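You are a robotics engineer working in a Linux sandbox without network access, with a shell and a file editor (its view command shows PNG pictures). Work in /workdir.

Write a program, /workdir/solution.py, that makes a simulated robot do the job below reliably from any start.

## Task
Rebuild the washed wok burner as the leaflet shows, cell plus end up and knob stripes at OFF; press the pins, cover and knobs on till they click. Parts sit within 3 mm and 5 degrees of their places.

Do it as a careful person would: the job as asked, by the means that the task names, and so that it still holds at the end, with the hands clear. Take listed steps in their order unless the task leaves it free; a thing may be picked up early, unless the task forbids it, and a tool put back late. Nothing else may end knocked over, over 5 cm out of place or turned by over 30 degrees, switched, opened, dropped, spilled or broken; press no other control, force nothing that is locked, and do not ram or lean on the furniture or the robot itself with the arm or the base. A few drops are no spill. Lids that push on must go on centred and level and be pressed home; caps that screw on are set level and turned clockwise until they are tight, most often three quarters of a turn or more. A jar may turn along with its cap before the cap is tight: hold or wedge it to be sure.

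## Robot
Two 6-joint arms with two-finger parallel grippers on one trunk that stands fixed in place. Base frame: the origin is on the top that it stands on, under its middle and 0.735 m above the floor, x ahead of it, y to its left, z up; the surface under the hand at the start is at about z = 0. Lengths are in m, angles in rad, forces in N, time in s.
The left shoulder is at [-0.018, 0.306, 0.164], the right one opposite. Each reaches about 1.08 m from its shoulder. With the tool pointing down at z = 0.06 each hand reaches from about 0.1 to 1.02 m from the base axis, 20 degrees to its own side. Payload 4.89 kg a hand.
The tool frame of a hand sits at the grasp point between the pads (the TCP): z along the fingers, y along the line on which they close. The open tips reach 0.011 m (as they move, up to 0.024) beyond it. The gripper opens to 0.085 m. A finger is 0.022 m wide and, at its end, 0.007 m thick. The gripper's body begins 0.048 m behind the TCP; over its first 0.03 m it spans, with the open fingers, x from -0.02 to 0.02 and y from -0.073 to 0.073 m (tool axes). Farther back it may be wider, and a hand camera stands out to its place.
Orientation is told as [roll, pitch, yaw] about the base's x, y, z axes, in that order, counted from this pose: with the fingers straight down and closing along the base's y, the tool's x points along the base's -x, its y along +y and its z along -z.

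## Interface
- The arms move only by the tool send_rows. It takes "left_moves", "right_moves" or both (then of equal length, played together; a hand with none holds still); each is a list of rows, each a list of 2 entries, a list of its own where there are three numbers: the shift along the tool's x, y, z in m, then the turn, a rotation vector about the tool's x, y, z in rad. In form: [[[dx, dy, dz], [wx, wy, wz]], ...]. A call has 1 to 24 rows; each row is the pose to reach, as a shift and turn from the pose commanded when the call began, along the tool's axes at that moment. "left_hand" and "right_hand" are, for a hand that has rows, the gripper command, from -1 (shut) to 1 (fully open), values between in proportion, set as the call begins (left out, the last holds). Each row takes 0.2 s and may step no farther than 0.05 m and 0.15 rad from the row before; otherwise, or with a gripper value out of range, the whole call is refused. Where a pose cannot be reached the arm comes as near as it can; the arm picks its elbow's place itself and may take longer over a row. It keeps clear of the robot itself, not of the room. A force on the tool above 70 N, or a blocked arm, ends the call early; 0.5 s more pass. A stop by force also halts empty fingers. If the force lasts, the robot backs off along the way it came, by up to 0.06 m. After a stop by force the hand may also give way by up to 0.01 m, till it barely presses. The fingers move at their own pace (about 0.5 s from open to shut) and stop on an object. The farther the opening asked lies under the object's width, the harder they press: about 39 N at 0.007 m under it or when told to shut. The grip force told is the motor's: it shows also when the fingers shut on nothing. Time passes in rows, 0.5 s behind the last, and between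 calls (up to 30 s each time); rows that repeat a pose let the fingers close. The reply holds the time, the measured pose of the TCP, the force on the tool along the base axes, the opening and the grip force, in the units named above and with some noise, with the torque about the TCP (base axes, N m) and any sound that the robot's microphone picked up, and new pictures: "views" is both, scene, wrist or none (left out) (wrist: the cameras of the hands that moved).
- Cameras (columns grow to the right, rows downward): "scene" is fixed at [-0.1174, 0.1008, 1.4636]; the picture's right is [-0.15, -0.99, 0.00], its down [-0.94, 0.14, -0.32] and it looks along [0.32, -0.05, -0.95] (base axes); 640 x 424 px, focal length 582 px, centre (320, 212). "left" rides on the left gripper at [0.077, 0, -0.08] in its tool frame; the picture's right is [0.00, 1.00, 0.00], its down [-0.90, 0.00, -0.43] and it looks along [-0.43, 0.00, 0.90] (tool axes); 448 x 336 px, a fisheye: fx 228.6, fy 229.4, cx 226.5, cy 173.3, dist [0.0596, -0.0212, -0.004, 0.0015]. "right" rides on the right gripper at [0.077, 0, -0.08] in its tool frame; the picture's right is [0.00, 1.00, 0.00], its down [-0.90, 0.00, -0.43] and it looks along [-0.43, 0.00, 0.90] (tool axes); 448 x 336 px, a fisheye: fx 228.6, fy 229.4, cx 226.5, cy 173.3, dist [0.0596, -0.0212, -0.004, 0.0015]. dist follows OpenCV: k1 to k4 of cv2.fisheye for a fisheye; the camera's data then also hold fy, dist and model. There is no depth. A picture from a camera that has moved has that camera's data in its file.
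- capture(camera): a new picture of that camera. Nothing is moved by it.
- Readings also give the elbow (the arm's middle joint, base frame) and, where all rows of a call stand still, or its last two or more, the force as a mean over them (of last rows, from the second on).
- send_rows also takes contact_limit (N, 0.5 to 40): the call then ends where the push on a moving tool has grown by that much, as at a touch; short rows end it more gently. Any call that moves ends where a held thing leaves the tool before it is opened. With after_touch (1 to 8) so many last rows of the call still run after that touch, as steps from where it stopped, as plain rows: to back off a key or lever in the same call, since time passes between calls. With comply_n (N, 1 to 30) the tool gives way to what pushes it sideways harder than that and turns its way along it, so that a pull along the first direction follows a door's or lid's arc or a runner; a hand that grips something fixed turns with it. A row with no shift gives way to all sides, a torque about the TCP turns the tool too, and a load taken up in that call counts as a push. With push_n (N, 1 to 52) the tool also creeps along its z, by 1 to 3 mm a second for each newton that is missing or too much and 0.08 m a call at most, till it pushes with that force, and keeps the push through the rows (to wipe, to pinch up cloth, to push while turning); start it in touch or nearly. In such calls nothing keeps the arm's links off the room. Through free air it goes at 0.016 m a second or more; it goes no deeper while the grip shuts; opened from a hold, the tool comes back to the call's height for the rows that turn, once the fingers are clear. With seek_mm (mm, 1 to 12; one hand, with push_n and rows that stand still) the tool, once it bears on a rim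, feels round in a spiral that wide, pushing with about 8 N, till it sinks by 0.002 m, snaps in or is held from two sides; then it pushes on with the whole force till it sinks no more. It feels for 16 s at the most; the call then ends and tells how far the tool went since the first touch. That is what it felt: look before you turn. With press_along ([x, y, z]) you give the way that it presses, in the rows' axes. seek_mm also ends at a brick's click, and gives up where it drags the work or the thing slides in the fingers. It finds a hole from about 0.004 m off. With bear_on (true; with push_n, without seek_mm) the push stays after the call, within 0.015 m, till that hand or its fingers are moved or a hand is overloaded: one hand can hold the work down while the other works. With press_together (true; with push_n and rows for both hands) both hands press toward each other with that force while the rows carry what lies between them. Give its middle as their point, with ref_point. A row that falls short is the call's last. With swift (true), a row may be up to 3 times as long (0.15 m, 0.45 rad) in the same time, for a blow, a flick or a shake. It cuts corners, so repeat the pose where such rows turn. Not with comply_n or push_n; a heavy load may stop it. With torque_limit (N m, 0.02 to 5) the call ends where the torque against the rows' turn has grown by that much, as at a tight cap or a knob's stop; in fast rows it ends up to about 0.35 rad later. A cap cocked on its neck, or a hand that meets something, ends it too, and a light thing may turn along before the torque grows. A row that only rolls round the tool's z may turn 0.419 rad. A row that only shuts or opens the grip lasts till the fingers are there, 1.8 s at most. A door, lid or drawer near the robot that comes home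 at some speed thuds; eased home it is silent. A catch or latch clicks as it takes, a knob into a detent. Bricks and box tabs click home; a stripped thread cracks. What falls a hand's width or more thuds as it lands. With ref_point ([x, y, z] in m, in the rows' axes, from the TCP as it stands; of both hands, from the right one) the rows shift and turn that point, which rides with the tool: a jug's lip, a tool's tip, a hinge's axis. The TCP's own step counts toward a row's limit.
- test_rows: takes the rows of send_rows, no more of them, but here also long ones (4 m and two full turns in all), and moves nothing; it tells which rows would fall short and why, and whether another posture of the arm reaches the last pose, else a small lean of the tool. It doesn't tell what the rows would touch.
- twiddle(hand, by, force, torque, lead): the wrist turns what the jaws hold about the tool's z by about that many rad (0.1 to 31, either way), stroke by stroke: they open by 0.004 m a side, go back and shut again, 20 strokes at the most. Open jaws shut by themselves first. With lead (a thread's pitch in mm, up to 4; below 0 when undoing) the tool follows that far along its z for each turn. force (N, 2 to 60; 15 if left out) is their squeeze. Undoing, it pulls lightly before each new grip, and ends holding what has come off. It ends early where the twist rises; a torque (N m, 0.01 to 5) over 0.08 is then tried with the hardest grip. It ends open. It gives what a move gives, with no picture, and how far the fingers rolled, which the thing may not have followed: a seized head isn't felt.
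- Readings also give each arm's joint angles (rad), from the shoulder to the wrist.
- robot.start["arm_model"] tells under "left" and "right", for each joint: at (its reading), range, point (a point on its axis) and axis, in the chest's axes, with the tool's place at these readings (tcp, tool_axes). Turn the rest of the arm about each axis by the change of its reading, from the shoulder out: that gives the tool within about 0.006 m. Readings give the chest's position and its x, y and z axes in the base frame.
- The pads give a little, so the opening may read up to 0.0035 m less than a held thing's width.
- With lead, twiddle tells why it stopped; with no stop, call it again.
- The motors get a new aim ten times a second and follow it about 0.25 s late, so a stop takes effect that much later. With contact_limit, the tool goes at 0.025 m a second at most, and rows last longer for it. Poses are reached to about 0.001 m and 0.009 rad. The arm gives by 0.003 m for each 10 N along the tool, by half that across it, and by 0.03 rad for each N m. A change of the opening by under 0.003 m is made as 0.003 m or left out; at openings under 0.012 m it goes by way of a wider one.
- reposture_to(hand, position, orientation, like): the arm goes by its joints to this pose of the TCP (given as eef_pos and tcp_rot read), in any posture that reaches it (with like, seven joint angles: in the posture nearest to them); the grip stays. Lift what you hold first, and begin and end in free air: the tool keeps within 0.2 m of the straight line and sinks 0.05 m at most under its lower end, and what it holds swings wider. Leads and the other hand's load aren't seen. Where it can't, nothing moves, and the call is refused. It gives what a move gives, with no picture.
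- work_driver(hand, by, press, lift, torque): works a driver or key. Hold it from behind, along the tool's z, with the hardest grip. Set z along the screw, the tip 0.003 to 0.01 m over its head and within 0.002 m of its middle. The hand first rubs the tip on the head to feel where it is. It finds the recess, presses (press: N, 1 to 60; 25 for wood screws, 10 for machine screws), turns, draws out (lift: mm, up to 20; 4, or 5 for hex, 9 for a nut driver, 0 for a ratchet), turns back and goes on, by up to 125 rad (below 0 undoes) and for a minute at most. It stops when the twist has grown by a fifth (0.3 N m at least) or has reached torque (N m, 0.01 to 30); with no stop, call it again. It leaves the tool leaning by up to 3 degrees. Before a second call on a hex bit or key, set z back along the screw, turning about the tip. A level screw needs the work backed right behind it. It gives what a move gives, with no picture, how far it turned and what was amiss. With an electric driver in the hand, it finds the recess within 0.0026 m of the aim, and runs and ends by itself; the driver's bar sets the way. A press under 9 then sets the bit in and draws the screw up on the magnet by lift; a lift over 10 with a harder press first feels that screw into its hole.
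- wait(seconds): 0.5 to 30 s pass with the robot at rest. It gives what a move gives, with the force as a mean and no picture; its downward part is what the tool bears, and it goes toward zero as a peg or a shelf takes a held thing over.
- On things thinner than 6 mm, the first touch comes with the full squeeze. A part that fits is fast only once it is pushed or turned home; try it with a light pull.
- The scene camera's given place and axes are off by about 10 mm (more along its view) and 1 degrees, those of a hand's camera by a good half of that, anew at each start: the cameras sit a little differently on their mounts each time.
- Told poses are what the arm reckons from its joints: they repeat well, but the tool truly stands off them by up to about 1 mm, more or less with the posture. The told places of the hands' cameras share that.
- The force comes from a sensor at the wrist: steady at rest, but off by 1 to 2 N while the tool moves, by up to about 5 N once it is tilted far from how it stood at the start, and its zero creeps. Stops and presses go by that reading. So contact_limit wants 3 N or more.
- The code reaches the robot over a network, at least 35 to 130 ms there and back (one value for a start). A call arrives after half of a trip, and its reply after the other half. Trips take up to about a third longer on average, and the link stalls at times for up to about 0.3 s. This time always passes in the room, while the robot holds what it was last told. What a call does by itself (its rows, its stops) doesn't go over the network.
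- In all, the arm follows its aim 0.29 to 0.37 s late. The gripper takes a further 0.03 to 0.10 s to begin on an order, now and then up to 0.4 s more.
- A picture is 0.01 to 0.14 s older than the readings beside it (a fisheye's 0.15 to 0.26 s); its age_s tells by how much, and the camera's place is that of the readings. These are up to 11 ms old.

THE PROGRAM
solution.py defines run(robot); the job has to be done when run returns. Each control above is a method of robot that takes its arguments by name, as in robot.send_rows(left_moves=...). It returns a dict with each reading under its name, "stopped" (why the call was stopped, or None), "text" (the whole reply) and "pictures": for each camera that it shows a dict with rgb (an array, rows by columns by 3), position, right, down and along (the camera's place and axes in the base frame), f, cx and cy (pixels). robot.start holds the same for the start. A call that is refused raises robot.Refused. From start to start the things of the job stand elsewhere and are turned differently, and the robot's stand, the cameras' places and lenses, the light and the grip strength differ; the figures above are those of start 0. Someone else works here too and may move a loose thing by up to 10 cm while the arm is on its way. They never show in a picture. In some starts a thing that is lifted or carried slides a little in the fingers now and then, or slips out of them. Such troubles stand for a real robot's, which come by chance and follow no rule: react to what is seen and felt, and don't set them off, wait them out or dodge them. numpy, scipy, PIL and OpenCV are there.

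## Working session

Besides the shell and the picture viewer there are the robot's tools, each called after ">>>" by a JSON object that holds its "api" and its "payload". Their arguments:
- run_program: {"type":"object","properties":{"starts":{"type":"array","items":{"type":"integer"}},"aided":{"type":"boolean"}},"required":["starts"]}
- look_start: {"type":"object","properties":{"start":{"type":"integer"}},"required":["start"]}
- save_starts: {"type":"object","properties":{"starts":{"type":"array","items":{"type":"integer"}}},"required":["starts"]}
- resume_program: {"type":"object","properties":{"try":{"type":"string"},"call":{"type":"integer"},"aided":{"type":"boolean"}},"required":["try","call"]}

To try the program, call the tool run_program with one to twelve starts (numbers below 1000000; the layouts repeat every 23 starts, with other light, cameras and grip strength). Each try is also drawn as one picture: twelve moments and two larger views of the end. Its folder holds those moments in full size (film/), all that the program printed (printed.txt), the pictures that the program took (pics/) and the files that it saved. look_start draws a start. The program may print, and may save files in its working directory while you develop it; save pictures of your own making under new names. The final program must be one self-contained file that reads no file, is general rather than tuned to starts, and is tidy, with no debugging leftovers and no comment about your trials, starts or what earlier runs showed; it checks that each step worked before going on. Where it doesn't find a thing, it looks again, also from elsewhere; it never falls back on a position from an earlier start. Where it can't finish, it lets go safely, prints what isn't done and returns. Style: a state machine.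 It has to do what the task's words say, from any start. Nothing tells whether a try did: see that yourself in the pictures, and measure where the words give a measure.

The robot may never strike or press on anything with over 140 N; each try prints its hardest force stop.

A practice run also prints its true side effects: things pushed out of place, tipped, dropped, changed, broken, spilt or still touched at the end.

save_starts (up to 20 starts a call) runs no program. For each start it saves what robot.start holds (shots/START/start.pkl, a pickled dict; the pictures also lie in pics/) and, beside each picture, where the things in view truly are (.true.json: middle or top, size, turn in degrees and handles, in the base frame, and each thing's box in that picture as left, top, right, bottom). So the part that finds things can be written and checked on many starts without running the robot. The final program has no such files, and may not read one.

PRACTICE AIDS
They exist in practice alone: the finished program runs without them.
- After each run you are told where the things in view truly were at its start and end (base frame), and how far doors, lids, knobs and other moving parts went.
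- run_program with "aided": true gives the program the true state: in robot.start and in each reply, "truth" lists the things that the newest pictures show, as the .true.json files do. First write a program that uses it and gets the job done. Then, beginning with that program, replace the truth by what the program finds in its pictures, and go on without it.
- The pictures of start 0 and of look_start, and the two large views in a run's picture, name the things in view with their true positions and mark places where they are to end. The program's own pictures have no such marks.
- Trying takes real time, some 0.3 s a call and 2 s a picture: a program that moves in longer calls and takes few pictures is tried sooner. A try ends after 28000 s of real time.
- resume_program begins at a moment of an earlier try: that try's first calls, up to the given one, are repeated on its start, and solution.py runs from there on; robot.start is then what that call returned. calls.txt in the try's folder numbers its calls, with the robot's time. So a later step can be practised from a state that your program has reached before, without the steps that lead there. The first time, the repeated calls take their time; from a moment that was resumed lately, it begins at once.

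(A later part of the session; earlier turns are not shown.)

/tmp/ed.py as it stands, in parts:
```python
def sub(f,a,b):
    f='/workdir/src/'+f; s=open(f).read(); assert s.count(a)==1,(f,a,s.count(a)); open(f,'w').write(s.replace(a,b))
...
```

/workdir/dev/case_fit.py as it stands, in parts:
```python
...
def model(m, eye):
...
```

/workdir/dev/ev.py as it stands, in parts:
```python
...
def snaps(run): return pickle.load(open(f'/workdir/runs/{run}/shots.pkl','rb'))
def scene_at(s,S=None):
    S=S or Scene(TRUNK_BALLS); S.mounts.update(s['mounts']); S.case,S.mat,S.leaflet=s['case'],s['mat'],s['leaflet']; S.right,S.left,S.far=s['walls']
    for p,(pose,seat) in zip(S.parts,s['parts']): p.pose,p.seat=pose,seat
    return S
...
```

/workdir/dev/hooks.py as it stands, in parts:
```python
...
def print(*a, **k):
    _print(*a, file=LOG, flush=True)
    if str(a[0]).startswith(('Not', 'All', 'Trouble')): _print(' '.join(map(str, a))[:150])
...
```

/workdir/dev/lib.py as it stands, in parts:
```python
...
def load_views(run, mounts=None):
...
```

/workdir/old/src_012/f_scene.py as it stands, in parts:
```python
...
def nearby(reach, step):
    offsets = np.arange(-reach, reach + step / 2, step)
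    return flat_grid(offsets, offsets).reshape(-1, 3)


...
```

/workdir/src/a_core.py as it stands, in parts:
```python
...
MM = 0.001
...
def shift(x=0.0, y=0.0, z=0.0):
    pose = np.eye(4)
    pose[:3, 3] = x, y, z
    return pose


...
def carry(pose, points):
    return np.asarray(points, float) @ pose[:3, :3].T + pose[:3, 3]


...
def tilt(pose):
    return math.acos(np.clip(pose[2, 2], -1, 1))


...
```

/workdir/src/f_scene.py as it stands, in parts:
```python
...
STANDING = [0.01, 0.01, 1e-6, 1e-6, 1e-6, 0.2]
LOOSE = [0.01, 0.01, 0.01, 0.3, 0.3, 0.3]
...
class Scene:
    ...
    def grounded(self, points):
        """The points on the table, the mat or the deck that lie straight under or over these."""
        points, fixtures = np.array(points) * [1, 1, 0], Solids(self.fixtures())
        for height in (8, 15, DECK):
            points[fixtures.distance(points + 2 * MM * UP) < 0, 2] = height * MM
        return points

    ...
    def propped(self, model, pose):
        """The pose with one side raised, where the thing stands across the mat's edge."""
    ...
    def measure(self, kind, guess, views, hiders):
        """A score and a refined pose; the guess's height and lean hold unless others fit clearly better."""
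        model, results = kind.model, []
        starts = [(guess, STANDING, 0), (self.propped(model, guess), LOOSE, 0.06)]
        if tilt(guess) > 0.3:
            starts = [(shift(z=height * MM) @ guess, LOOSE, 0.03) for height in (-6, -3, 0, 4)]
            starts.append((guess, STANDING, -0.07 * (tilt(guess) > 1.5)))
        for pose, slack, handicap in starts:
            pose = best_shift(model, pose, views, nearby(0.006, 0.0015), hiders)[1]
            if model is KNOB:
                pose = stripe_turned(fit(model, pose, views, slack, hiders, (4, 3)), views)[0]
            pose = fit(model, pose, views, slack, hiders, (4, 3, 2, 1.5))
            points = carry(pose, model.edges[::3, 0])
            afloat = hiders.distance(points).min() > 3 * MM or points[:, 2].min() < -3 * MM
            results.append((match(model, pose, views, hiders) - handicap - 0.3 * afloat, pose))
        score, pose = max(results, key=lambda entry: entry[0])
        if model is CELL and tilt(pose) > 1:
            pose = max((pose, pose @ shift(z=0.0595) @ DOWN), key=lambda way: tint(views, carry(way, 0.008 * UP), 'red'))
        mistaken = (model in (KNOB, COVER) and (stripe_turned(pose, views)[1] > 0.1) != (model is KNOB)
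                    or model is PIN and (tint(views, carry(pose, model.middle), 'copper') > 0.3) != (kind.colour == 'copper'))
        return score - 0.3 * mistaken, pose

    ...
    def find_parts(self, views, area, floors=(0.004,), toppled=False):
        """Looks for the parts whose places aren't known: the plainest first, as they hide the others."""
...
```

```bash
cd /workdir; cat src/i_job.py; cat dev/hooks.py dev/x_drop.py dev/x_pick.py dev/ed.py dev/build.py
```

```text
# ---------------------------------------------------------------- the state machine

MOST_SETBACKS = 9
MOST_SETBACKS_IN_ALL = 40


class Job(Worker):
    """Each state is a method that does one step, checks it and returns the next state."""

    def __init__(self, robot):
        super().__init__(robot)
        self.part = self.seat = self.plan = self.target = None
        self.in_hand, self.surveyed = [], False
        self.setbacks = self.all_setbacks = self.tries_in_hand = 0

    def work(self):
        state = self.survey
        while state:
            trace('--', state.__name__, round(self.arms.reply['t'], 1))  # dev
            try:
                state = state()
            except Trouble as trouble:
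                print(f'Trouble with the {self.part.kind.name if self.part else "survey"}: {trouble}')
                self.setbacks += 1
                self.all_setbacks += 1
                hopeless = self.setbacks > MOST_SETBACKS or self.all_setbacks > MOST_SETBACKS_IN_ALL
                state = self.give_up if hopeless else self.recover

    # States that find things

    def survey(self):
        """Finds the case, the table's edges and the parts from scratch."""
        scene = self.scene
        hints = [] if scene.case is None else [scene.case]
        scene.case = scene.mat = None
        scene.forget(scene.parts)
        self.views = [self.snap(hand) for hand in HANDS]
        for hand in HANDS:
            self.calibrate(hand, hints)
            self.sweep(hand)
            scene.find_leaflet(self.views)
        for hand in HANDS:
            scene.calibrate(hand, self.views)
        scene.find_mat(self.views)
        scene.find_parts(self.views, scene.area)
        trace('coarse done')  # dev
        points = [part.middle for part in scene.loose() if part.pose is not None and part.kind.model.size < 0.05] * 4
        self.examine(np.array(points + list(self.table_points(square(scene.store(), 0.25)))), 14, 10)
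        scene.forget(scene.loose())
        scene.find_mat(self.views)
        scene.find_parts(self.views, scene.area)
        self.surveyed = True
        after_survey(self)  # dev
        return self.choose

    def choose(self):
        """Picks the next part in the leaflet's order, and a free seat for it."""
        scene = self.scene
        if not self.surveyed:
            return self.survey
        if not scene.loose():
            return self.inspect
        kind = scene.loose()[0].kind
        self.part = min((part for part in scene.loose() if part.kind is kind),
                        key=lambda part: -1 if part.pose is None else round(tilt(part.pose), 1))
        self.seat = next(seat for seat in kind.seats if not any(seat is part.seat for part in scene.parts))
        trace('Next:', kind.name)  # dev
        return self.search if self.part.pose is None else self.reach

    def search(self):
        """Looks for the part where it went missing, then ever farther off."""
        scene, part = self.scene, self.part
        self.views = self.views[-1:]
        middle = scene.store() if part.last is None else part.last
        for reach, pictures in ((0.13, 3), (0.13, 3), (0.27, 8), (2, 12), (2, 12)):
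            area = scene.within(square(middle, reach))
            self.examine(self.table_points(area), pictures, 4)
            for toppled in (False, True):
                scene.find_parts(self.views, area, (0.004, DECK * MM), toppled)
                if part.pose is not None:
                    return self.choose
        self.surveyed = False
        self.setbacks += 3
        raise Trouble('it was not found')

    # States that move a part

    def reach(self):
        """Brings a hand over the part; one that can't be gripped well is first to go to a free place."""
        scene, part = self.scene, self.part
        planner = Planner(self.arms, scene, part, min(self.setbacks, 3))
        plan = planner.best(scene.case @ self.seat)
        if plan is None or (planner.lies or tilt(plan.hold @ DOWN) > 0.7) and self.setbacks < 5:
            plan = planner.by_stages() or plan
        if plan is None:
            scene.forget([other for other in scene.loose()
                          if other.pose is not None and norm(other.middle - part.middle) < 0.08])
            raise Trouble('there is no way to grip it')
        trace('plan', part.kind.name, plan.hand, round(plan.cost, 1), 'lean', round(tilt(plan.hold @ DOWN), 2), plan.opening, plan.to_seat or (plan.goal[:3, 3], tilt(plan.goal)))  # dev
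        self.plan = plan
        self.travel(plan.hand, shift(z=HOVER) @ part.pose @ plan.hold, plan.opening)
        self.confirm()
        return self.take

    def take(self):
        """Comes down gently, grips the part and lifts it."""
        arms, part, plan = self.arms, self.part, self.plan
        hand, pose = plan.hand, part.pose @ plan.hold
        self.move(shift(z=0.03) @ pose, 0.025, rest=0)
        self.come_down(0.005)
        self.confirm()
        if norm((arms.pose(hand) - part.pose @ plan.hold)[:3, 3]) > 1.5 * MM:
            self.come_down(0.002)
        plan.hold = pinched(plan.hold, inverse(part.pose) @ arms.pose(hand))
        arms.grip(hand, 0)
        trace('grip', arms.width(hand), arms.force(hand), arms.reply[hand + '_grip_force'])  # dev
        if not self.gripping():
            arms.grip(hand, plan.opening)
            self.scene.forget([part])
            raise Trouble('the fingers did not close on it')
        points = part.kind.model.edges[:, 0]
        points = carry(inverse(plan.hold), points[::len(points) // 60 + 1])
        arms.load[hand] = np.column_stack([points, np.full(len(points), 2 * MM)])
        self.held, self.in_hand, self.tries_in_hand = part, [], 0
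        self.move(shift(z=HOVER) @ pose, 0.015)
        trace('lift', arms.width(hand), arms.force(hand), arms.reply[hand + '_wrist_torque'], extras(arms.reply))  # dev
        self.watch()
        return self.bring if plan.to_seat else self.set_down

    def set_down(self):
        """Sets the held part on the table, to be gripped anew."""
        plan = self.plan
        self.travel(plan.hand, shift(z=HOVER) @ plan.goal @ plan.hold)
        self.watch()
        self.target = plan.goal @ plan.hold
        self.move(shift(z=0.014) @ self.target, 0.02)
        self.lower(0.001)
        self.let_go()
        self.part.pose = plan.goal
        self.setbacks += 1
        return self.choose

    def bring(self):
        """Carries the part to just over its seat."""
        plan, entry = self.plan, self.part.kind.entry * MM
        self.travel(plan.hand, shift(z=entry + 0.035) @ plan.goal @ plan.hold)
        self.aim()
        self.move(shift(z=entry + 0.012) @ self.target, 0.025)
        self.aim()
        return self.insert

    def insert(self):
        """Lowers the part till it touches, feels for the way in where it is caught, and presses it home."""
        arms, kind = self.arms, self.part.kind
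        arms.clicked, unloaded = False, arms.bearing(self.plan.hand)
        self.lower(0.002)
        limit = kind.proud * MM
        if kind.model is PIN:
            limit = max(self.short() - MM, 6 * MM)
            self.push(10, 6)
        if self.short() > limit and not arms.clicked:
            self.push(10, 3, seek_mm=4)
        if not self.gripping():
            raise Trouble('it has slipped out')
        if self.short() > limit and not arms.clicked:
            raise Trouble('it did not go in')
        if kind.model is KNOB and not arms.clicked:
            self.true_up()
        if kind.press and not arms.clicked:
            self.push(kind.press, 10)
        if kind.model is PIN and not arms.clicked and not self.holds_fast(unloaded):
            raise Trouble('it did not go in')
        return self.release

    def release(self):
        self.let_go()
        self.part.pose = self.plan.goal
        return self.press if self.part.kind.press and not self.arms.clicked else self.check

    def press(self):
        """Presses on the part's top with the closed fingers, as the grip alone has not clicked it home."""
        arms, part, hand = self.arms, self.part, self.plan.hand
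        top = carry(part.pose, (part.kind.model.edges[:, 0, 2].max() + fingertip(0)) * UP)
        self.target = shift(*top) @ turn(2, heading(arms.pose(hand) @ DOWN)) @ DOWN
        self.travel(hand, shift(z=0.02) @ self.target, 0)
        self.lower(0.002)
        for _ in range(2):
            if not arms.clicked and self.short() < part.kind.proud * MM:
                self.push(34, 8)
        self.move(shift(z=0.03) @ self.target, 0.015)
        return self.check

    def check(self):
        """Looks at the part on its seat."""
        arms, part, hand = self.arms, self.part, self.plan.hand
        arms.grip(hand, OPEN)
        self.views = [self.snap(hand)]
        self.verify(part, self.seat, arms.clicked or not part.kind.press)
        self.setbacks = 0
        return self.choose

    def inspect(self):
        """Looks the finished burner over for parts that have been pushed off their seats since."""
        self.views = []
        self.examine(carry(self.scene.case, nearby(0.14, 0.04) + [-0.04, 0, 0.11]), 4, 3)
        for part in self.scene.parts:
            if part.kind.model in (BURNER, ARM):
                self.part = part
                self.verify(part, part.seat, True)
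            else: self.measure_seated(part, closest(self.views, part.middle))  # dev
        return self.finish

    def finish(self):
        for hand in HANDS:
            self.park(hand)
        print('All parts are in place.')

    # States that deal with trouble

    def recover(self):
        """Tries the seat again with a part that is still held; failing that, starts over with it."""
        if not self.plan:
            return self.choose
        arms, hand = self.arms, self.plan.hand
        if self.held:
            arms.grip(hand, 0)
            trace('recover', arms.width(hand), extras(arms.reply))  # dev
            if not self.gripping():
                self.part.pose, self.part.last = None, arms.pose(hand)[:3, 3]
                self.empty_hand()
        arms.line(hand, self.raised(hand, arms.pose(hand), self.gauge(hand)), 0.008)
        if not self.held:
            return self.choose
        self.tries_in_hand += 1
        if self.tries_in_hand > 1 or not self.surveyed:
            self.plan.goal, self.plan.to_seat = self.part.pose, False
        return self.bring if self.plan.to_seat else self.set_down

    def give_up(self):
        """Puts back what is held, takes the hands away and tells what is left."""
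        try:
            if self.held:
                self.plan.goal = self.part.pose
                self.set_down()
            for hand in HANDS:
                self.park(hand)
        except Trouble as trouble:
            print('Trouble while stopping:', trouble)
        print('Not done:', ', '.join(part.kind.name for part in self.scene.loose()) or 'taking the hands away')

    # The steps that the states are made of

    def move(self, pose, step, **options):
        stopped = self.arms.line(self.plan.hand, pose, step, **options)
        if stopped:
            raise Trouble(f'the hand was stopped: {stopped}')

    def come_down(self, step):
        """Brings the open fingers round the part; they may touch the ground there, but nothing sooner."""
        arms, hand = self.arms, self.plan.hand
        self.target = self.part.pose @ self.plan.hold
        stopped = arms.line(hand, self.target, step, contact_limit=8)
        trace('down', stopped and stopped[:60], between(arms.pose(hand), self.target)[0] / MM, arms.force(hand))  # dev
        if stopped and self.short() > 2.5 * MM:
            self.scene.forget([self.part])
            raise Trouble('the fingers met something on their way down')
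        if stopped:
            self.move(shift(z=0.5 * MM) @ arms.pose(hand), step)

    def lower(self, step):
        """Comes down toward the target till something bears."""
        self.arms.line(self.plan.hand, shift(z=-0.012) @ self.target, step, contact_limit=5)
        report(self, 'in')  # dev

    def push(self, force, rows, **options):
        pose = self.arms.pose(self.plan.hand)
        self.arms.send(self.plan.hand, [pose] * rows, push_n=force, press_along=(-pose[2, :3]).tolist(), **options)
        report(self, 'push')  # dev

    def holds_fast(self, unloaded):
        """Whether the held part resists a light pull."""
        arms, hand = self.arms, self.plan.hand
        for _ in range(3):
            rise = GIVE * max(arms.bearing(hand) - unloaded + 6, 0)
            arms.line(hand, shift(z=rise) @ arms.pose(hand), 0.003, rest=3)
            report(self, 'pull')  # dev
            if arms.bearing(hand) - unloaded < -2.5:
                return self.gripping()
        return False

    def short(self):
        """How far the hand still is over its target."""
        return (self.arms.pose(self.plan.hand) - self.target)[2, 3]

    def gripping(self):
        return abs(self.arms.width(self.plan.hand) - self.plan.width) < 3 * MM

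    def empty_hand(self):
        self.held, self.arms.load[self.plan.hand] = None, NO_BALLS

    def let_go(self):
        arms, hand = self.arms, self.plan.hand
        arms.grip(hand, self.plan.width + RELEASE)
        trace('open', arms.width(hand), arms.force(hand), extras(arms.reply))  # dev
        self.empty_hand()
        arms.line(hand, shift(z=0.045) @ arms.pose(hand), 0.015)

    def confirm(self):
        """Makes sure that the part is still under the hand, and measures its place anew."""
        part, model = self.part, self.part.kind.model
        views, hiders = [self.snap(self.plan.hand)], Solids(self.scene.things(part))
        slack = [0.004, 0.004, 1e-6, 1e-6, 1e-6, 1e-6 if part.kind.round and tilt(part.pose) < 0.1 else 0.05]
        pose = fit(model, part.pose, views, slack, hiders, (4, 3, 2, 1.5))
        trace('confirm', ((pose - part.pose)[:3, 3] / MM).round(1), round(match(model, pose, views, hiders), 2))  # dev
        note(self, model, pose)  # dev
        if match(model, pose, views, hiders) < (0.25 if model is PIN else 0.33):
            self.scene.forget([part])
            raise Trouble('it is no longer where it was')
        part.pose = pose

    def watch(self):
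        """Takes a picture of the held part and measures how it sits between the fingers."""
        if not self.gripping():
            raise Trouble('it has slipped out')
        plan = self.plan
        tool, view = self.arms.pose(plan.hand), self.snap(plan.hand)
        views = self.in_hand + [view.carried(inverse(tool))]
        pose, self.in_hand = held_pose(self.part.kind.model, inverse(plan.hold), views, -tool[2, :3])
        trace('watch', (between(inverse(plan.hold), pose)[0] / MM).round(1), np.degrees(between(inverse(plan.hold), pose)[1]).round(1))  # dev
        note(self, self.part.kind.model, tool @ pose)  # dev
        plan.hold = inverse(pose)
        return view

    def aim(self):
        """Measures the held part and the case in one picture, and sets the tool's target at the seat."""
        scene, plan = self.scene, self.plan
        view = self.watch()
        held = moved(self.arms.pose(plan.hand) @ inverse(plan.hold), self.part.kind.model.solids)
        case = scene.fit_case([view], held)
        if case is None:
            self.surveyed = False
            raise Trouble('the case is no longer where it was')
        note(self, CASE, case)  # dev
        self.target = case @ inverse(scene.case) @ plan.goal @ plan.hold

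    def true_up(self):
        """Turns the knob on its spindle, before it is pressed on, till the stripe points to OFF."""
        arms, plan = self.arms, self.plan
        self.watch()
        knob = arms.pose(plan.hand) @ inverse(plan.hold)
        error = wrap(heading(plan.goal) - heading(knob))
        trace('true up', round(math.degrees(error), 1))  # dev
        if abs(error) > 0.03:
            arms.line(plan.hand, knob @ turn(2, error) @ plan.hold, rest=2)

    def measure_seated(self, part, views):
        """The part's pose and its seat's as the views show them; the first is None if it isn't there."""
        case = self.scene.fit_case(views, moved(part.pose, part.kind.model.solids))
        seat = part.pose if case is None else case @ inverse(self.scene.case) @ part.pose
        return self.scene.measure_seated(part, views, seat), seat

    def verify(self, part, seat, fast):
        """Counts a part as seated if it is fast and the views, more of them where there is doubt, show it there."""
        part.seat = None
        for pictures, limit in ((0, 0.6), (2, 0.75), (2, 0.9)):
            self.examine(part.middle + nearby(0.03, 0.02) + part.kind.model.size * UP, pictures, 0)
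            pose, place = self.measure_seated(part, closest(self.views, part.middle))
            if fast and pose is not None and astray(part.kind, pose, place) < limit:
                part.seat = seat
                return
        self.scene.forget([part])
        part.pose = pose
        raise Trouble('it does not sit in its place' if fast else 'it has not clicked home')


def run(robot):
    Job(robot).work()


# ---- development hooks
import pickle, time, re
np.set_printoptions(suppress=True, linewidth=200, precision=4)
SNAPS = []
LOG = open('trace.txt', 'w')
_print = print
def print(*a, **k):
    _print(*a, file=LOG, flush=True)
    if str(a[0]).startswith(('Not', 'All', 'Trouble')): _print(' '.join(map(str, a))[:150])
STATE = ['']
def trace(*a):
    if a[0] == '--': STATE[0] = a[1]
    if a[0] == 'coarse done': STATE[0] = 'close'
    print('   ', *[round(float(x), 4) if isinstance(x, (float, np.floating)) else x for x in a], flush=True)
def dump(w, hand, reply):
    SNAPS.append(dict(hand=hand, pic={**reply['pictures'][hand], 'rgb': cv2.imencode('.png', reply['pictures'][hand]['rgb'])[1]}, pose=w.arms.pose(hand), t=w.arms.reply['t'],
                      q={k: w.arms.joints(k) for k in HANDS}, w={k: w.arms.width(k) for k in HANDS}, notes=[], truth=reply.get('truth'), state=STATE[0], mounts=dict(w.scene.mounts),
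                      case=w.scene.case, mat=w.scene.mat, leaflet=w.scene.leaflet, walls=(w.scene.right, w.scene.left, w.scene.far),
                      parts=[(p.pose, p.seat) for p in w.scene.parts], held=getattr(w, 'held', None) and w.scene.parts.index(w.held)))
    print(f'    [snap {len(SNAPS) - 1} {hand}]')
def found_trace(scene, kind, score, pose, ok):
    if ok or score > 0.42: trace(kind.name, round(score, 2), (carry(pose, kind.model.middle) / MM).round(), round(tilt(pose), 2), 'TAKEN' if ok else '')
def note(w, model, pose):
    SNAPS[-1]['notes'].append((next(k for k, v in globals().items() if v is model and k.isupper()), pose))
def extras(reply):
    t = reply['text']; s = str(reply['stopped'])
    if 'force on the tool changed' in s: s = 'TOUCH'
    return s + ' | ' + ' '.join(l for l in t.split('\n') if not re.match(r'\s*(left_|right_|chest|t:|head pan|truth|.* joints allow|.*force on the tool changed)', l))[:300]
def report(w, what):
    a, h = w.arms, w.plan.hand
    trace(what, ((a.pose(h) - w.target)[:3, 3] / MM).round(2), a.force(h), a.width(h), extras(a.reply))
def after_survey(w):
    s = w.scene
    print('case', s.case[:3, 3], heading(s.case), 'walls', s.right, s.left, s.far, 'cpu', time.process_time())
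    for p in s.parts: print('  ', p.kind.name, None if p.pose is None else ((p.middle / MM).round(1), round(tilt(p.pose), 2)))
    if 'STOP_AFTER_SURVEY' in globals(): raise SystemExit
_run = run
def run(robot):
    try:
        _run(robot)
    except SystemExit:
        pass
    finally:
        print('cpu', time.process_time())
        pickle.dump(SNAPS, open('shots.pkl', 'wb'))
# opens the fingers after the lift, once for each listed part, to practise finding and righting fallen parts
DROPPED = {}
_watch = Job.watch
def watch(self):
    name = self.part.kind.name; key = next((k for k in DROP if k in name), None)
    if STATE[0] == 'take' and key and DROPPED.get(name, 0) < DROP[key]:
        DROPPED[name] = DROPPED.get(name, 0) + 1; a, h = self.arms, self.plan.hand; p = a.pose(h); d = np.random.default_rng(int(a.reply['t'] * 10)).normal(0, 0.008, 3) * [1, 1, 0]
        a.send(h, [shift(*d) @ p, shift(*2 * d) @ p], width=min(OPEN, self.plan.width + 0.02)); print('Trouble made: dropped', name)
        self.all_setbacks -= 1
        raise Trouble('dropped')
    return _watch(self)
Job.watch = watch

_run0 = _run
def _run(robot):
    p = np.array(robot.start['left_eef_pos']); global DROP
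    groups = [dict(pin=1, sensor=1, cell=1), dict(arm=4, knob=1), dict(burner=1, bezel=1, ring=1, arm=2, pan=1, cover=1)]
    DROP = {} if min(norm(p - k) for k in [[0.561, 0.012, 0.307], [0.53, 0.186, 0.325], [0.557, 0.068, 0.378], [0.388, -0.014, 0.372]]) < 0.002 else groups[int(p[0] * 10000 + 0.5) % 3]
    print('drops', DROP); _run0(robot)
def sub(f,a,b):
    f='/workdir/src/'+f; s=open(f).read(); assert s.count(a)==1,(f,a,s.count(a)); open(f,'w').write(s.replace(a,b))
def between_marks(f,a,b,new):
    f='/workdir/src/'+f; s=open(f).read(); i=s.index(a); j=s.index(b,i) if b else len(s); open(f,'w').write(s[:i]+new+s[j:])
import glob, sys, re
src=''.join(open(f).read() for f in sorted(glob.glob('/workdir/src/[a-y]_*.py')))
if '--final' in sys.argv:
    src=''.join(l for l in src.splitlines(True) if not l.rstrip().endswith('# dev'))
else:
    src+=open('/workdir/dev/hooks.py').read()
    for a in sys.argv[1:]:
        src+='\n'+(open(a).read() if a.endswith('.py') else a)+'\n'
compile(src,'solution.py','exec')
open('/workdir/solution.py','w').write(src); print(len(src.splitlines()),'lines')
```

```bash
cd /workdir; cat dev/ev.py dev/lib.py dev/show.py; grep -n "Trouble\|Not done\|drops" runs/016_start21/trace.txt | head -30; echo; grep -n "Trouble\|Not done\|drops" runs/016_start20/trace.txt | head -30; echo;  grep -n "Trouble\|Not done\|drops" runs/016_start14/trace.txt | head -30
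```

```text
exec(open('/workdir/dev/lib.py').read())
np.set_printoptions(suppress=True, linewidth=200, precision=3)
VERB='-v' in sys.argv
def trace(*a):
    if VERB: print('   ',*a)
def truth(s):
    out={}
    for f in glob.glob(f'/workdir/shots/{s%23}/pics/*.true.json'):
        for t in json.load(open(f))['things']: out[t['name'],tuple(np.round(t['centre'],3))]=t
    return list(out.values())
def true_mat(s):
    A=sorted([t for t in truth(s) if 'arm' in t['name']],key=lambda t:t['centre'][1]); c=np.mean([t['centre'] for t in A],0)
    d=np.subtract(A[-1]['centre'],A[0]['centre']); return shift(c[0],c[1])@turn(2,math.atan2(-d[0],d[1]))
def survey_views(run):
    S=Scene(TRUNK_BALLS); V,_=load_views(run,S.mounts)
    V=[v for v in V if (v.info['state'] in ('','survey','close') if 'state' in v.info else not any(p[0] is not None for p in v.info.get('parts',[])))]
    return S,V
def prepared(run):
    S,V=survey_views(run); f=f'/workdir/runs/{run}/prep.pkl'
    if not os.path.exists(f):
        assert S.find_case('left',[v for v in V if v.hand=='left'][:4]) or S.find_case('left',V)
        for h in HANDS: S.calibrate(h,V)
        S.find_walls(V); S.find_leaflet(V)
        pickle.dump((S.case,dict(S.mounts),S.leaflet,S.right,S.left,S.far),open(f,'wb'))
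    S.case,m,S.leaflet,S.right,S.left,S.far=pickle.load(open(f,'rb')); S.mounts.update(m)
    return S,V
def start_of(run): return int(run.split('start')[1])
RUNS=[a for a in sys.argv[1:] if 'start' in a] or [os.path.basename(os.path.dirname(f)) for f in sorted(glob.glob('/workdir/runs/012_*/shots.pkl')) if '011_start93' not in f and '011_start104' not in f]
def pmap(fn,runs=None):
    import multiprocessing as mp
    cv2.setNumThreads(1)
    with mp.Pool(2) as P:
        for r in P.imap(fn,runs or RUNS): print(r,flush=True)
class FakeRobot:
    class Refused(Exception): pass
    def __init__(s,q,w=None):
        s.start={'t':0,'text':'','stopped':None}
        for h in HANDS:
            T=tool_pose(h,q[h]); s.start[h+'_eef_pos']=T[:3,3]; s.start[h+'_tcp_rot']=Rotation.from_matrix((T@inverse(DOWN))[:3,:3]).as_euler('xyz')
            s.start[h+'_joint angles']=np.insert(q[h],2,0); s.start[h+'_width']=w[h] if w else 0.085
def snaps(run): return pickle.load(open(f'/workdir/runs/{run}/shots.pkl','rb'))
def scene_at(s,S=None):
    S=S or Scene(TRUNK_BALLS); S.mounts.update(s['mounts']); S.case,S.mat,S.leaflet=s['case'],s['mat'],s['leaflet']; S.right,S.left,S.far=s['walls']
    for p,(pose,seat) in zip(S.parts,s['parts']): p.pose,p.seat=pose,seat
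    return S
def things_of(s):
    t=s.get('truth') or []
    return t['things'] if isinstance(t,dict) else t
def all_truth(run):
    """truth at the survey, from every picture"""
    out=[]
    for t in [t for s in snaps(run) if s.get('state') in ('','survey','close') for t in things_of(s)][::-1]+truth(start_of(run)):
        if not any(u['name']==t['name'] and (norm(np.subtract(u['centre'],t['centre']))<0.02 or t['name'].split()[-1] not in ('arm','knob','bezel')) for u in out): out.append(t)
    return out
KEY={'drip pan':'pan','white spark pin':'white','copper flame sensor':'copper','burner head':'head','flame ring':'ring','centre burner':'centre','support arm':'arm','cell':'red','cell cover':'cover','bezel':'bezel','knob':'knob'}
def true_scene(run):
    """scene with parts at their true places (upright); copper from the run's own findings"""
    S,V=prepared(run); T=all_truth(run); S.mat=true_mat(start_of(run)); used=[]
    for p in S.parts:
        for t in T:
            if KEY[p.kind.name] in t['name'] and not any(t is u for u in used):
                used.append(t); p.pose=shift(*t['centre'])@turn(2,math.radians(t['yaw']+(90 if p.kind.model is KNOB else 0)))@shift(*-p.kind.model.middle); p.true=t; break
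    return S,V
def found_scene(run):
    """scene with the mat and parts as the run itself had them after the survey (white pin left out)"""
    S,V=prepared(run); s=[s for s in snaps(run) if s['state'] not in ('','survey','close')]
    if not s: return true_scene(run)
    S.mat=s[0]['mat'] if s[0]['mat'] is not None else true_mat(start_of(run))
    for p,(pose,_) in zip(S.parts,s[0]['parts']): p.pose=pose
    S.parts[1].pose=None
    return S,V
import pickle, glob, time, sys, os, json
for _f in sorted(glob.glob('/workdir/src/[a-y]_*.py')): exec(compile(open(_f).read(), _f, 'exec'))
def rot_of(rpy):
    T=np.eye(4); T[:3,:3]=Rotation.from_euler('xyz', rpy).as_matrix(); return T@DOWN
def all_balls(q, w):
    return np.vstack([body_balls(h, q[h], np.vstack([PALM_BALLS, finger_balls(w[h])])) for h in HANDS]+[TRUNK_BALLS])
def load_views(run, mounts=None):
    mounts = mounts or {h: np.eye(4) for h in HANDS}; out=[]
    if os.path.exists(f'/workdir/runs/{run}/shots.pkl'):
        for s in pickle.load(open(f'/workdir/runs/{run}/shots.pkl','rb')):
            if s['pic']['rgb'].ndim<3: s['pic']['rgb']=cv2.imdecode(s['pic']['rgb'],1)
            v=View(s['pic'], s['hand'], mounts, all_balls(s['q'], s['w'])); v.raw=s['pic']['rgb']; v.info=s; out.append(v)
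    else:
        for f in sorted(glob.glob(f'/workdir/runs/{run}/shot_*.pkl')):
            s=pickle.load(open(f,'rb')); T=shift(*s['pose'][0]); T[:3,:3]=s['pose'][1]
            q=joints_for(s['hand'],T); tb=np.vstack([PALM_BALLS, finger_balls(0.085)])
            B=placed(T,tb)
            v=View(s['pic'], s['hand'], mounts, B); v.raw=s['pic']['rgb']; v.info=s; out.append(v)
    return out, mounts
def draw(view, things, sc=2, mask=False, crop=None, hiders=None, gam=0.75):
    im=cv2.resize(np.ascontiguousarray(view.raw[:,:,::-1]),None,fx=sc,fy=sc,interpolation=cv2.INTER_CUBIC)
    im=(255*(im/255.)**gam).astype(np.uint8)
    if mask:
        m=cv2.resize((view.robot_depth()<5).astype(np.uint8),im.shape[1::-1],interpolation=cv2.INTER_NEAREST)
        cv2.drawContours(im,cv2.findContours(m,cv2.RETR_LIST,cv2.CHAIN_APPROX_NONE)[0],-1,(0,0,255),1)
    for model,pose in things:
        _,px,_,_,c=view.outline(model,pose,hiders)
        for (u,v),k in zip((px+.5)*sc-.5,c): cv2.circle(im,(int(round(u*4)),int(round(v*4))),3 if sc<4 else 5,(0,255,0) if k else (255,0,255),-1,cv2.LINE_AA,2)
    if crop is not None:
        c=(view.project(np.array(crop[0]))+.5)*sc; im=cv2.getRectSubPix(im,(crop[1],crop[1]),(float(c[0]),float(c[1])))
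    return cv2.rotate(im,cv2.ROTATE_180)
def sheet(ims, cols, out='/workdir/pics/a.png'):
    ims=list(ims)
    while len(ims)%cols: ims.append(np.zeros_like(ims[0]))
    cv2.imwrite(out,np.vstack([np.hstack(ims[i:i+cols]) for i in range(0,len(ims),cols)]))
def fit_shape(build, prm, free, pose, views, slack, hiders=None, rounds=(3,2,2,1.5,1.5)):
    prm=dict(prm)
    for reach in rounds:
        m=build(prm); pose=fit(m,pose,views,slack,hiders,(reach,))
        D=[]
        for k in free:
            p2=dict(prm); p2[k]+=1e-4; e=build(p2).edges
            D.append((e[:,0]-m.edges[:,0])/1e-4 if e.shape==m.edges.shape else (m.edges[:,0]-build({**prm,k:prm[k]-1e-4}).edges[:,0])/1e-4)
        from scipy.spatial import cKDTree
        tree=cKDTree(m.edges[:,0]); A=[];b=[];w=[]
        for v in views:
            P,px,n,sl,c=v.outline(m,pose,hiders)
            if len(P)<6: continue
            idx=tree.query(carry(inverse(pose),P))[1]; miss,st=v.nearest_edges(px,n,reach); pull=np.einsum('nij,nj->ni',sl,n)
            A.append(np.column_stack([(pull*(d[idx]@pose[:3,:3].T)).sum(1) for d in D]+[pull[:,0]*MM,pull[:,1]*MM])); b.append(miss); w.append(ramp(st,.005,.05))
        A=np.vstack(A);b=np.hstack(b);w=np.hstack(w);x=np.zeros(A.shape[1])
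        for wd in (.6,.4,.3):
            t=w/(1+((b-A@x)/(wd*reach))**2); H=A.T*t@A+np.eye(len(x))*.3; x=np.linalg.solve(H,A.T@(t*b))
        for k,d in zip(free,x): prm[k]+=d
    sd=np.sqrt(np.diag(np.linalg.inv(H)))*.4
    print({k:f'{prm[k]:.2f}±{s:.2f}' for k,s in zip(free,sd)}, (pose[:3,3]/MM).round(1), 'tilt',round(tilt(pose),3),'match',round(match(build(prm),pose,views,hiders),2))
    return prm,pose
"""show.py RUN first last [scale] [crop-size]: snaps with their noted models"""
exec(open('/workdir/dev/lib.py').read())
run=sys.argv[1]; idx=[int(a) for a in sys.argv[2].split(',')] if ',' in sys.argv[2] else range(*map(int,sys.argv[2].split(':')))
sc=int(sys.argv[3]) if len(sys.argv)>3 else 1; size=int(sys.argv[4]) if len(sys.argv)>4 else None
at=np.array(eval(sys.argv[5])) if len(sys.argv)>5 else None
mounts={h:np.eye(4) for h in HANDS}; SS=pickle.load(open(f'/workdir/runs/{run}/shots.pkl','rb')); ims=[]
for i in idx:
    s=SS[i]; s['pic']['rgb']=cv2.imdecode(s['pic']['rgb'],1); v=View(s['pic'],s['hand'],dict(s['mounts']),all_balls(s['q'],s['w'])); v.raw=s['pic']['rgb']
    th=[(globals()[n],p) for n,p in s['notes']]
    c=at if at is not None else (carry(th[0][1],th[0][0].middle) if th else s['pose'][:3,3])
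    im=draw(v,th if os.environ.get('NOTES','1')=='1' else [],sc,crop=(c,size) if size else None); cv2.putText(im,f"{i} {s['state']}",(4,14),0,0.5,(0,255,255),1); ims.append(im)
sheet(ims,min(len(ims),max(1,1400//ims[0].shape[1])))
1:drops {'pin': 1, 'sensor': 1, 'cell': 1}
175:Trouble made: dropped white spark pin
176:Trouble with the white spark pin: dropped
303:Trouble with the copper flame sensor: it was not found
514:Trouble with the copper flame sensor: it was not found
729:Trouble with the copper flame sensor: it was not found
731:Not done: copper flame sensor, burner head, flame ring, centre burner, support arm, support arm, support arm, support arm, support arm, cell, cell cover, bezel, bezel, knob, knob

1:drops {'arm': 4, 'knob': 1}
334:Trouble made: dropped support arm
335:Trouble with the support arm: dropped
364:Trouble made: dropped support arm
365:Trouble with the support arm: dropped
394:Trouble made: dropped support arm
395:Trouble with the support arm: dropped
424:Trouble made: dropped support arm
425:Trouble with the support arm: dropped
588:Trouble with the support arm: the right arm was stopped on its way: stopped in row 5 (right hand): the held thing left the tool; the commanded pose is now the measured one
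795:Trouble made: dropped knob
796:Trouble with the knob: dropped
876:Trouble with the knob: it was not found
1044:Trouble with the knob: it was not found
1210:Trouble with the knob: it was not found
1212:Not done: knob, knob

1:drops {'arm': 4, 'knob': 1}
240:Trouble with the burner head: the hand was stopped: stopped in row 5 (right hand): the held thing left the tool; the commanded pose is now the measured one
361:Trouble made: dropped support arm
362:Trouble with the support arm: dropped
390:Trouble made: dropped support arm
391:Trouble with the support arm: dropped
420:Trouble made: dropped support arm
421:Trouble with the support arm: dropped
449:Trouble made: dropped support arm
450:Trouble with the support arm: dropped
493:Trouble with the support arm: it did not go in
562:Trouble with the support arm: the right arm was stopped on its way: stopped in row 11 (right hand): the held thing left the tool; the commanded pose is now the measured one
702:Trouble with the support arm: the fingers met something on their way down
723:Trouble with the support arm: the fingers met something on their way down
744:Trouble with the support arm: the fingers met something on their way down
769:Trouble with the support arm: it is no longer where it was
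796:Trouble with the support arm: the fingers did not close on it
812:Trouble with the support arm: there is no way to grip it
909:Trouble with the support arm: it was not found
911:Not done: support arm, support arm, support arm, cell, cell cover, bezel, bezel, knob, knob
```

```bash
cd /workdir; sed -n 780,880p runs/016_start20/trace.txt | cut -c1-170 | grep -v "look " | head -70
```

```text
    [snap 147 left]
    case [0.66 1.24 0.04] [ 0.     -0.0001 -0.0007] 0.61
    seated bezel [0.65, 0.53, 0.55, 0.54] [-0.2 -0.8 -0.1] [-0.  0. -0.] 0.27
    -- choose 794.7
    Next: knob
    -- reach 794.7
    plan knob right 2.0 lean 0.0 0.06 True
    [snap 148 right]
    confirm [0.8 0.7 0. ] 0.78
    -- take 806.1
    down None [-0.0475  0.0911 -0.21  ] [0.5 0.3 0. ]
    [snap 149 right]
    confirm [0.4 0.2 0. ] 0.68
    grip 0.0378 [0.4 0.6 0.1] 24.4
    lift 0.0378 [ 0.2  0.8 -1.4] [-0.09, 0.04, -0.04] None | 
Trouble made: dropped knob
Trouble with the knob: dropped
    -- recover 815.0
    recover 0.0 None | 
    -- choose 818.6
    Next: knob
    -- search 818.6
    [snap 150 right]
    [snap 151 right]
    [snap 152 right]
    [snap 153 right]
    [snap 154 right]
    [snap 155 right]
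    [snap 156 right]
    [snap 157 right]
    [snap 158 right]
    [snap 159 right]
    [snap 160 right]
    [snap 161 right]
    [snap 162 right]
    [snap 163 right]
    [snap 164 right]
    [snap 165 right]
    [snap 166 right]
    [snap 167 right]
    [snap 168 right]
    [snap 169 right]
    [snap 170 right]
    [snap 171 right]
    [snap 172 right]
    [snap 173 right]
    [snap 174 right]
    [snap 175 right]
    [snap 176 right]
    [snap 177 right]
    [snap 178 right]
    [snap 179 right]
    [snap 180 right]
    [snap 181 right]
    [snap 182 right]
    [snap 183 right]
    [snap 184 right]
    [snap 185 right]
    [snap 186 right]
Trouble with the knob: it was not found
    -- recover 1047.9
    -- choose 1052.6
    -- survey 1052.6
    [snap 187 left]
```

```bash
cd /workdir; export OMP_NUM_THREADS=1 OPENBLAS_NUM_THREADS=1; NOTES=0 python3 dev/show.py 016_start20 149:157 3 340 "[0.263,-0.642,0.012]"
```

```text
(no output)
```

View /workdir/pics/a.png

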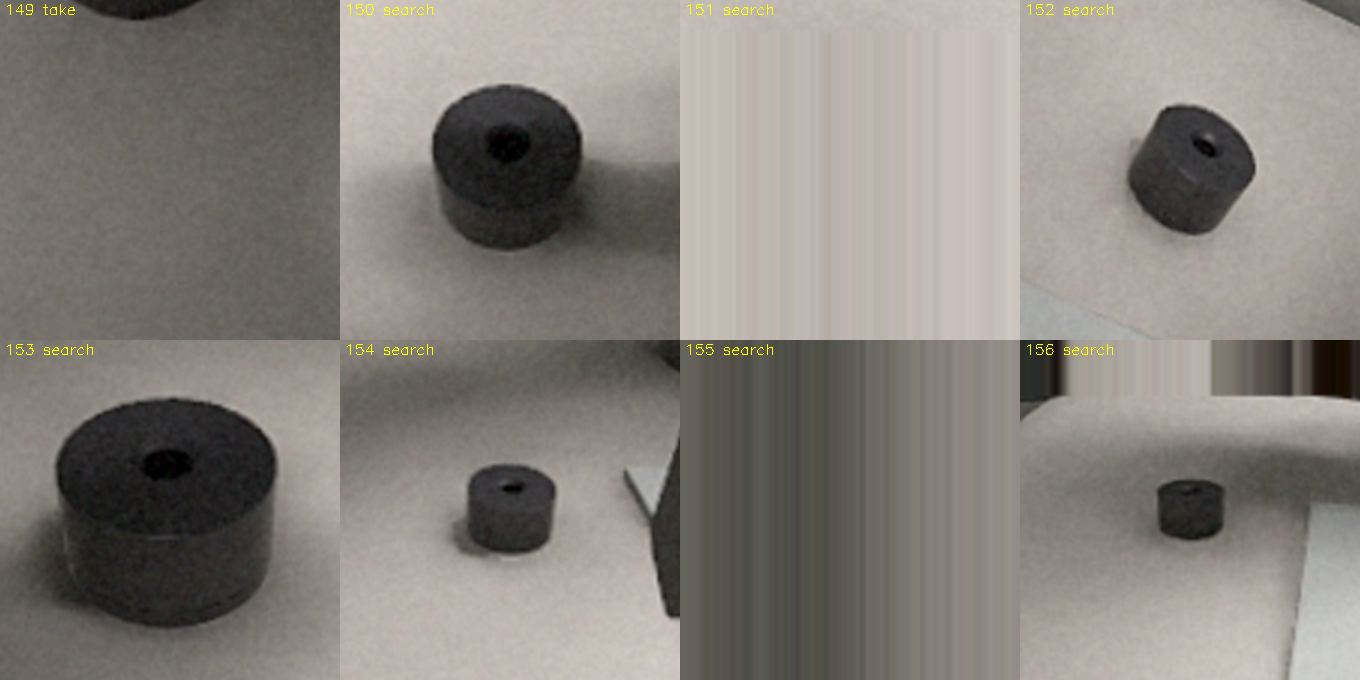

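```bash
cd /workdir; export OMP_NUM_THREADS=1 OPENBLAS_NUM_THREADS=1; cat dev/t_find.py; python3 - <<'E'
exec(open('/workdir/dev/ed.py').read())
sub('f_scene.py',"""        starts = [(guess, STANDING, 0), (self.propped(model, guess), LOOSE, 0.06)]
""","""        grounds = self.grounded(carry(guess, model.middle) + nearby(0.008, 0.008))[:, 2]
        starts = [(shift(z=step) @ guess, STANDING, 0.02 * bool(step)) for step in set(grounds - grounds[4])]
        starts.append((self.propped(model, guess), LOOSE, 0.06))
""")
E
cat > dev/t_x.py <<'E'
exec(open('/workdir/dev/ev.py').read())
def found_trace(scene, kind, score, pose, ok):
    if ok or score > 0.42: print('  ',kind.name, round(score, 2), (carry(pose, kind.model.middle) / MM).round(), round(tilt(pose), 2), 'TAKEN' if ok else '')
run='016_start21'; SS=snaps(run); n=next(i for i,s in enumerate(SS) if s['state'] not in ('','survey','close'))
S=scene_at(SS[n]); V,_=load_views(run,S.mounts); V=V[:n]
for p in S.parts: p.pose=None
S.find_parts(V,S.area)
print([p.kind.name for p in S.parts if p.pose is None])
E
python3 dev/t_x.py
```

```text
exec(open('/workdir/dev/ev.py').read())
def f(run):
    global found_trace, trace
    S,V=prepared(run); T=all_truth(run); rec=[]; sp=[]
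    found_trace=lambda sc,k,s,p,ok: rec.append((k,s,p,ok))
    trace=lambda *a: sp.append(a[1]) if a[0]=='specks' else None
    t0=time.time(); S.find_mat([v for v in V if v.info.get('state')!='close']); S.mat=fit(MAT,S.mat,closest(V,carry(S.mat,MAT.middle),8),STANDING,Solids(moved(S.case,CASE.solids)))
    S.find_parts(V,S.area); out=f'{run} {time.time()-t0:.0f}s '
    good={}; bad={}
    for k,s,p,ok in rec:
        m=carry(p,k.model.middle); d=min([norm(m-t['centre']) for t in T if KEY[k.name] in t['name']]+[9])
        (good if d<0.006 or (ok and k.name.split()[0] in('copper','knob') and s>0.6) else bad).setdefault(KEY[k.name],[]).append((round(s,2),bool(ok),round(d*1000,1)))
    out+=' '.join(f"{k}:{min([s for s,ok,d in v if ok]+[9]):.2f}" for k,v in good.items())
    out+='\n    false '+' '.join(f"{k}:{max(v)[0]:.2f}{'!TAKEN' if any(x[1] for x in v) else ''}" for k,v in bad.items() if max(v)[0]>0.4 or k=='white')
    out+=' MISSING '+str([p.kind.name for p in S.parts if p.pose is None])*any(p.pose is None for p in S.parts)
    return out
pmap(f)
   flame ring 0.89 [259. 356.   8.] 0.0 TAKEN
   centre burner 0.8 [ 328. -446.   18.] 0.0 TAKEN
   drip pan 0.72 [384. 148.  10.] 0.0 TAKEN
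   copper flame sensor 0.68 [ 480. -505.   29.] 0.0 TAKEN
   cell 0.67 [ 328. -496.   38.] 0.02 TAKEN
   support arm 0.76 [ 414. -344.   40.] 0.0 TAKEN
   bezel 0.75 [ 239. -341.   19.] 0.0 TAKEN
   support arm 0.75 [ 414. -393.   40.] 0.0 TAKEN
   bezel 0.74 [ 239. -413.   19.] 0.0 TAKEN
   knob 0.74 [ 239. -480.   20.] 0.0 TAKEN
   support arm 0.72 [ 414. -537.   40.] 0.0 TAKEN
   support arm 0.72 [ 414. -489.   40.] 0.0 TAKEN
   knob 0.71 [  74. -549.   12.] 0.0 TAKEN
   support arm 0.71 [ 414. -441.   40.] 0.0 TAKEN
   burner head 0.69 [168. 134.  22.] 0.0 TAKEN
   burner head 0.69 [168. 134.  22.] 0.0 
   support arm 0.67 [ 414. -345.   36.] 0.0 
   cell cover 0.62 [ 448. -593.   15.] 0.22 
   support arm 0.55 [ 414. -537.   36.] 0.0 
   support arm 0.5 [ 414. -393.   36.] 0.0 
   support arm 0.49 [ 414. -488.   36.] 0.0 
   burner head 0.48 [169. 136.  22.] 0.07 
   cell cover 0.72 [ 448. -593.   15.] 0.21 TAKEN
   white spark pin 0.62 [ 395. -622.   21.] 0.0 TAKEN
[]
```

```bash
cd /workdir; sed -n 345,570p runs/016_start14/trace.txt | cut -c1-190 | grep -v "look \|held \|    case\|^    -- \(choose\|recover\)" | awk '/snap/{printf "%s", $0; next} {print}' | tr -s ' ' | head -150
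```

```text
 -- check 375.9
 [snap 69 left] seated centre burner [0.67, 0.33, 0.35, 0.3] [-0.4 0.1 0. ] [-0. 0. 0.] 0.15
 Next: support arm
 -- reach 377.5
 plan support arm left 1.8 lean 0.0 0.028 True
 [snap 70 left] confirm [-1.2 0.3 0. ] 0.7
 -- take 381.9
 down None [ 0.4791 -0.2251 -0.71 ] [0.1 0.1 0.5]
 [snap 71 left] confirm [0.1 0.1 0. ] 0.74
 grip 0.006 [ 0.5 -0.4 0.7] 29.7
 lift 0.006 [-0.2 -0.7 -1.4] [0.09, -0.02, -0.02] None | 
Trouble made: dropped support arm
Trouble with the support arm: dropped
 recover 0.0 None | 
 Next: support arm
 -- search 392.5
 [snap 72 left] [snap 73 left] [snap 74 left] support arm 0.73 [ 431. -239. 40.] 0.0 TAKEN
 support arm 0.71 [435. -96. 40.] 0.0 
 support arm 0.66 [ 434. -143. 40.] 0.0 
 support arm 0.64 [ 432. -191. 39.] 0.01 
 Next: support arm
 -- reach 401.4
 plan support arm left 1.3 lean 0.0 0.028 True
 [snap 75 left] confirm [ 0.1 -0.5 0. ] 0.71
 -- take 405.3
 down None [-0.6863 -0.3385 -0.7086] [ 0.1 -0.7 -0.1]
 [snap 76 left] confirm [0.1 0.5 0. ] 0.67
 grip 0.006 [-0.7 -0.5 0. ] 29.3
 lift 0.006 [ 0.1 0.2 -1.1] [-0.03, 0.01, -0.02] None | 
Trouble made: dropped support arm
Trouble with the support arm: dropped
 recover 0.0 None | 
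 Next: support arm
 -- search 416.2
 [snap 77 left] [snap 78 left] [snap 79 left] support arm 0.76 [ 434. -144. 40.] 0.0 
 support arm 0.75 [ 432. -191. 40.] 0.0 
 support arm 0.73 [436. -96. 40.] 0.0 
 support arm 0.73 [437. -48. 40.] 0.0 
 support arm 0.72 [ 431. -239. 40.] 0.0 TAKEN
 Next: support arm
 -- reach 423.6
 plan support arm left 2.0 lean 0.0 0.028 True
 [snap 80 left] confirm [1.4 0. 0. ] 0.76
 -- take 427.5
 down None [-0.0498 0.3198 0.2884] [-0.2 0. 0.4]
 [snap 81 left] confirm [-0.3 -0. 0. ] 0.65
 grip 0.006 [-0.1 0.1 0.3] 29.3
 lift 0.006 [-0.4 -0.6 -1.4] [0.07, -0.06, 0.0] None | 
Trouble made: dropped support arm
Trouble with the support arm: dropped
 recover 0.0 None | 
 Next: support arm
 -- search 438.1
 [snap 82 left] [snap 83 left] [snap 84 left] support arm 0.74 [ 432. -191. 39.] 0.01 
 support arm 0.72 [ 434. -240. 39.] 0.01 TAKEN
 support arm 0.71 [ 434. -143. 40.] 0.0 
 support arm 0.63 [435. -95. 40.] 0.0 
 Next: support arm
 -- reach 447.2
 plan support arm left 1.9 lean 0.2 0.028 True
 [snap 85 left] confirm [-0.4 -0.4 0. ] 0.66
 -- take 452.2
 down None [ 0.1998 -0.0936 0.4175] [ 0.2 0. -0.1]
 [snap 86 left] confirm [-0.3 0.3 0. ] 0.58
 grip 0.006 [ 0. -0.3 -0.1] 29.2
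 lift 0.006 [-0.5 0.5 -1.9] [-0.09, -0.07, 0.01] None | 
Trouble made: dropped support arm
Trouble with the support arm: dropped
 recover 0.0 None | 
 Next: support arm
 -- search 462.7
 [snap 87 left] [snap 88 left] [snap 89 left] support arm 0.74 [ 432. -191. 40.] 0.0 
 support arm 0.74 [ 434. -240. 39.] 0.01 TAKEN
 support arm 0.71 [ 434. -143. 40.] 0.0 
 support arm 0.69 [436. -95. 40.] 0.0 
 Next: support arm
 -- reach 470.9
 plan support arm left 2.1 lean 0.0 0.028 True
 [snap 90 left] confirm [0.8 0.5 0. ] 0.72
 -- take 475.0
 down None [ 0.2535 -0.059 -0.5189] [-0.4 0. 0.6]
 [snap 91 left] confirm [-0.7 0. -0. ] 0.7
 grip 0.006 [-0.7 -0.9 0.4] 29.4
 lift 0.006 [ 0. -0.6 -1.5] [0.09, -0.03, 0.0] None | 
 [snap 92 left] watch [0.1 0.2 0. ] [-0. 0. -0.1]
 -- bring 481.8
 [snap 93 left] watch [-0. 0.1 -0. ] [-0.1 0. 0.2]
 [snap 94 left] watch [-0.8 -0. -0.1] [-0. -0.1 0.1]
 -- insert 487.0
 in [-0.86 0.12 13.64] [0. 0. 1.4] 0.006 TOUCH | 
Trouble with the support arm: it did not go in
 recover 0.006 None | 
 -- bring 501.0
 [snap 95 left] watch [ 0.2 -0. -0.1] [ 0. -0.1 0. ]
 [snap 96 left] watch [ 0.3 0. -0.1] [ 0. -0.2 0.1]
 -- insert 503.6
 in [ 0.48 -0.08 13.1 ] [0.6 0. 0.6] 0.006 TOUCH | 
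 -- release 513.4
 open 0.014 [ 0.4 -0.3 -0.3] None | 
 -- check 516.7
 [snap 97 left] seated support arm [0.62, 0.61, 0.37, 0.31] [ 0.5 -0.1 0. ] [-0. -0. 0.] 0.17
 Next: support arm
 -- reach 518.5
 plan support arm left 1.3 lean 0.0 0.028 True
 [snap 98 left] confirm [-0.7 1.2 0. ] 0.74
 -- take 521.8
 down None [-0.3727 -0.3693 -0.0107] [0.1 0.4 0. ]
 [snap 99 left] confirm [-0.1 -0.1 0. ] 0.75
 grip 0.006 [-0.3 0.2 0.2] 29.2
 lift 0.006 [ 0.5 -0.3 -1.6] [0.08, 0.06, 0.0] None | 
 [snap 100 left] watch [0.1 0.2 0. ] [-0.1 0. 0.1]
 -- bring 528.8
 [snap 101 left] watch [-0.6 0.2 -0. ] [-0.1 -0. 0.1]
 [snap 102 left] watch [ 0. 0.1 -0.1] [-0. 0. 0.1]
 -- insert 534.2
 in [ 0.58 -0.44 -0.08] [-0.3 0.1 0.9] 0.006 TOUCH | 
 -- release 539.3
 open 0.014 [0.3 0.5 0.3] None | 
 -- check 542.6
 [snap 103 left] seated support arm [0.71, 0.59, 0.53, 0.4] [ 0. -0.3 0. ] [ 0. -0. -0.] 0.09
 Next: support arm
 -- reach 544.6
 plan support arm right 2.7 lean 0.0 0.028 True
 [snap 104 right] confirm [-0.5 0.5 0. ] 0.73
 -- take 553.5
 down None [ 0.2845 0.7692 -0.6069] [ 0.7 -0.3 0. ]
 [snap 105 right] confirm [-0. 0.1 0. ] 0.73
 grip 0.006 [ 0.3 -0.9 -0.9] 29.8
 lift 0.006 [ 0.7 0.1 -1.9] [0.01, 0.08, 0.0] None | 
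 [snap 106 right] watch [-0.2 -0. 0. ] [0.1 0. 0.1]
 -- bring 560.3
 recover 0.0 None | 
 Next: support arm
 -- search 565.9
 [snap 107 right]
```

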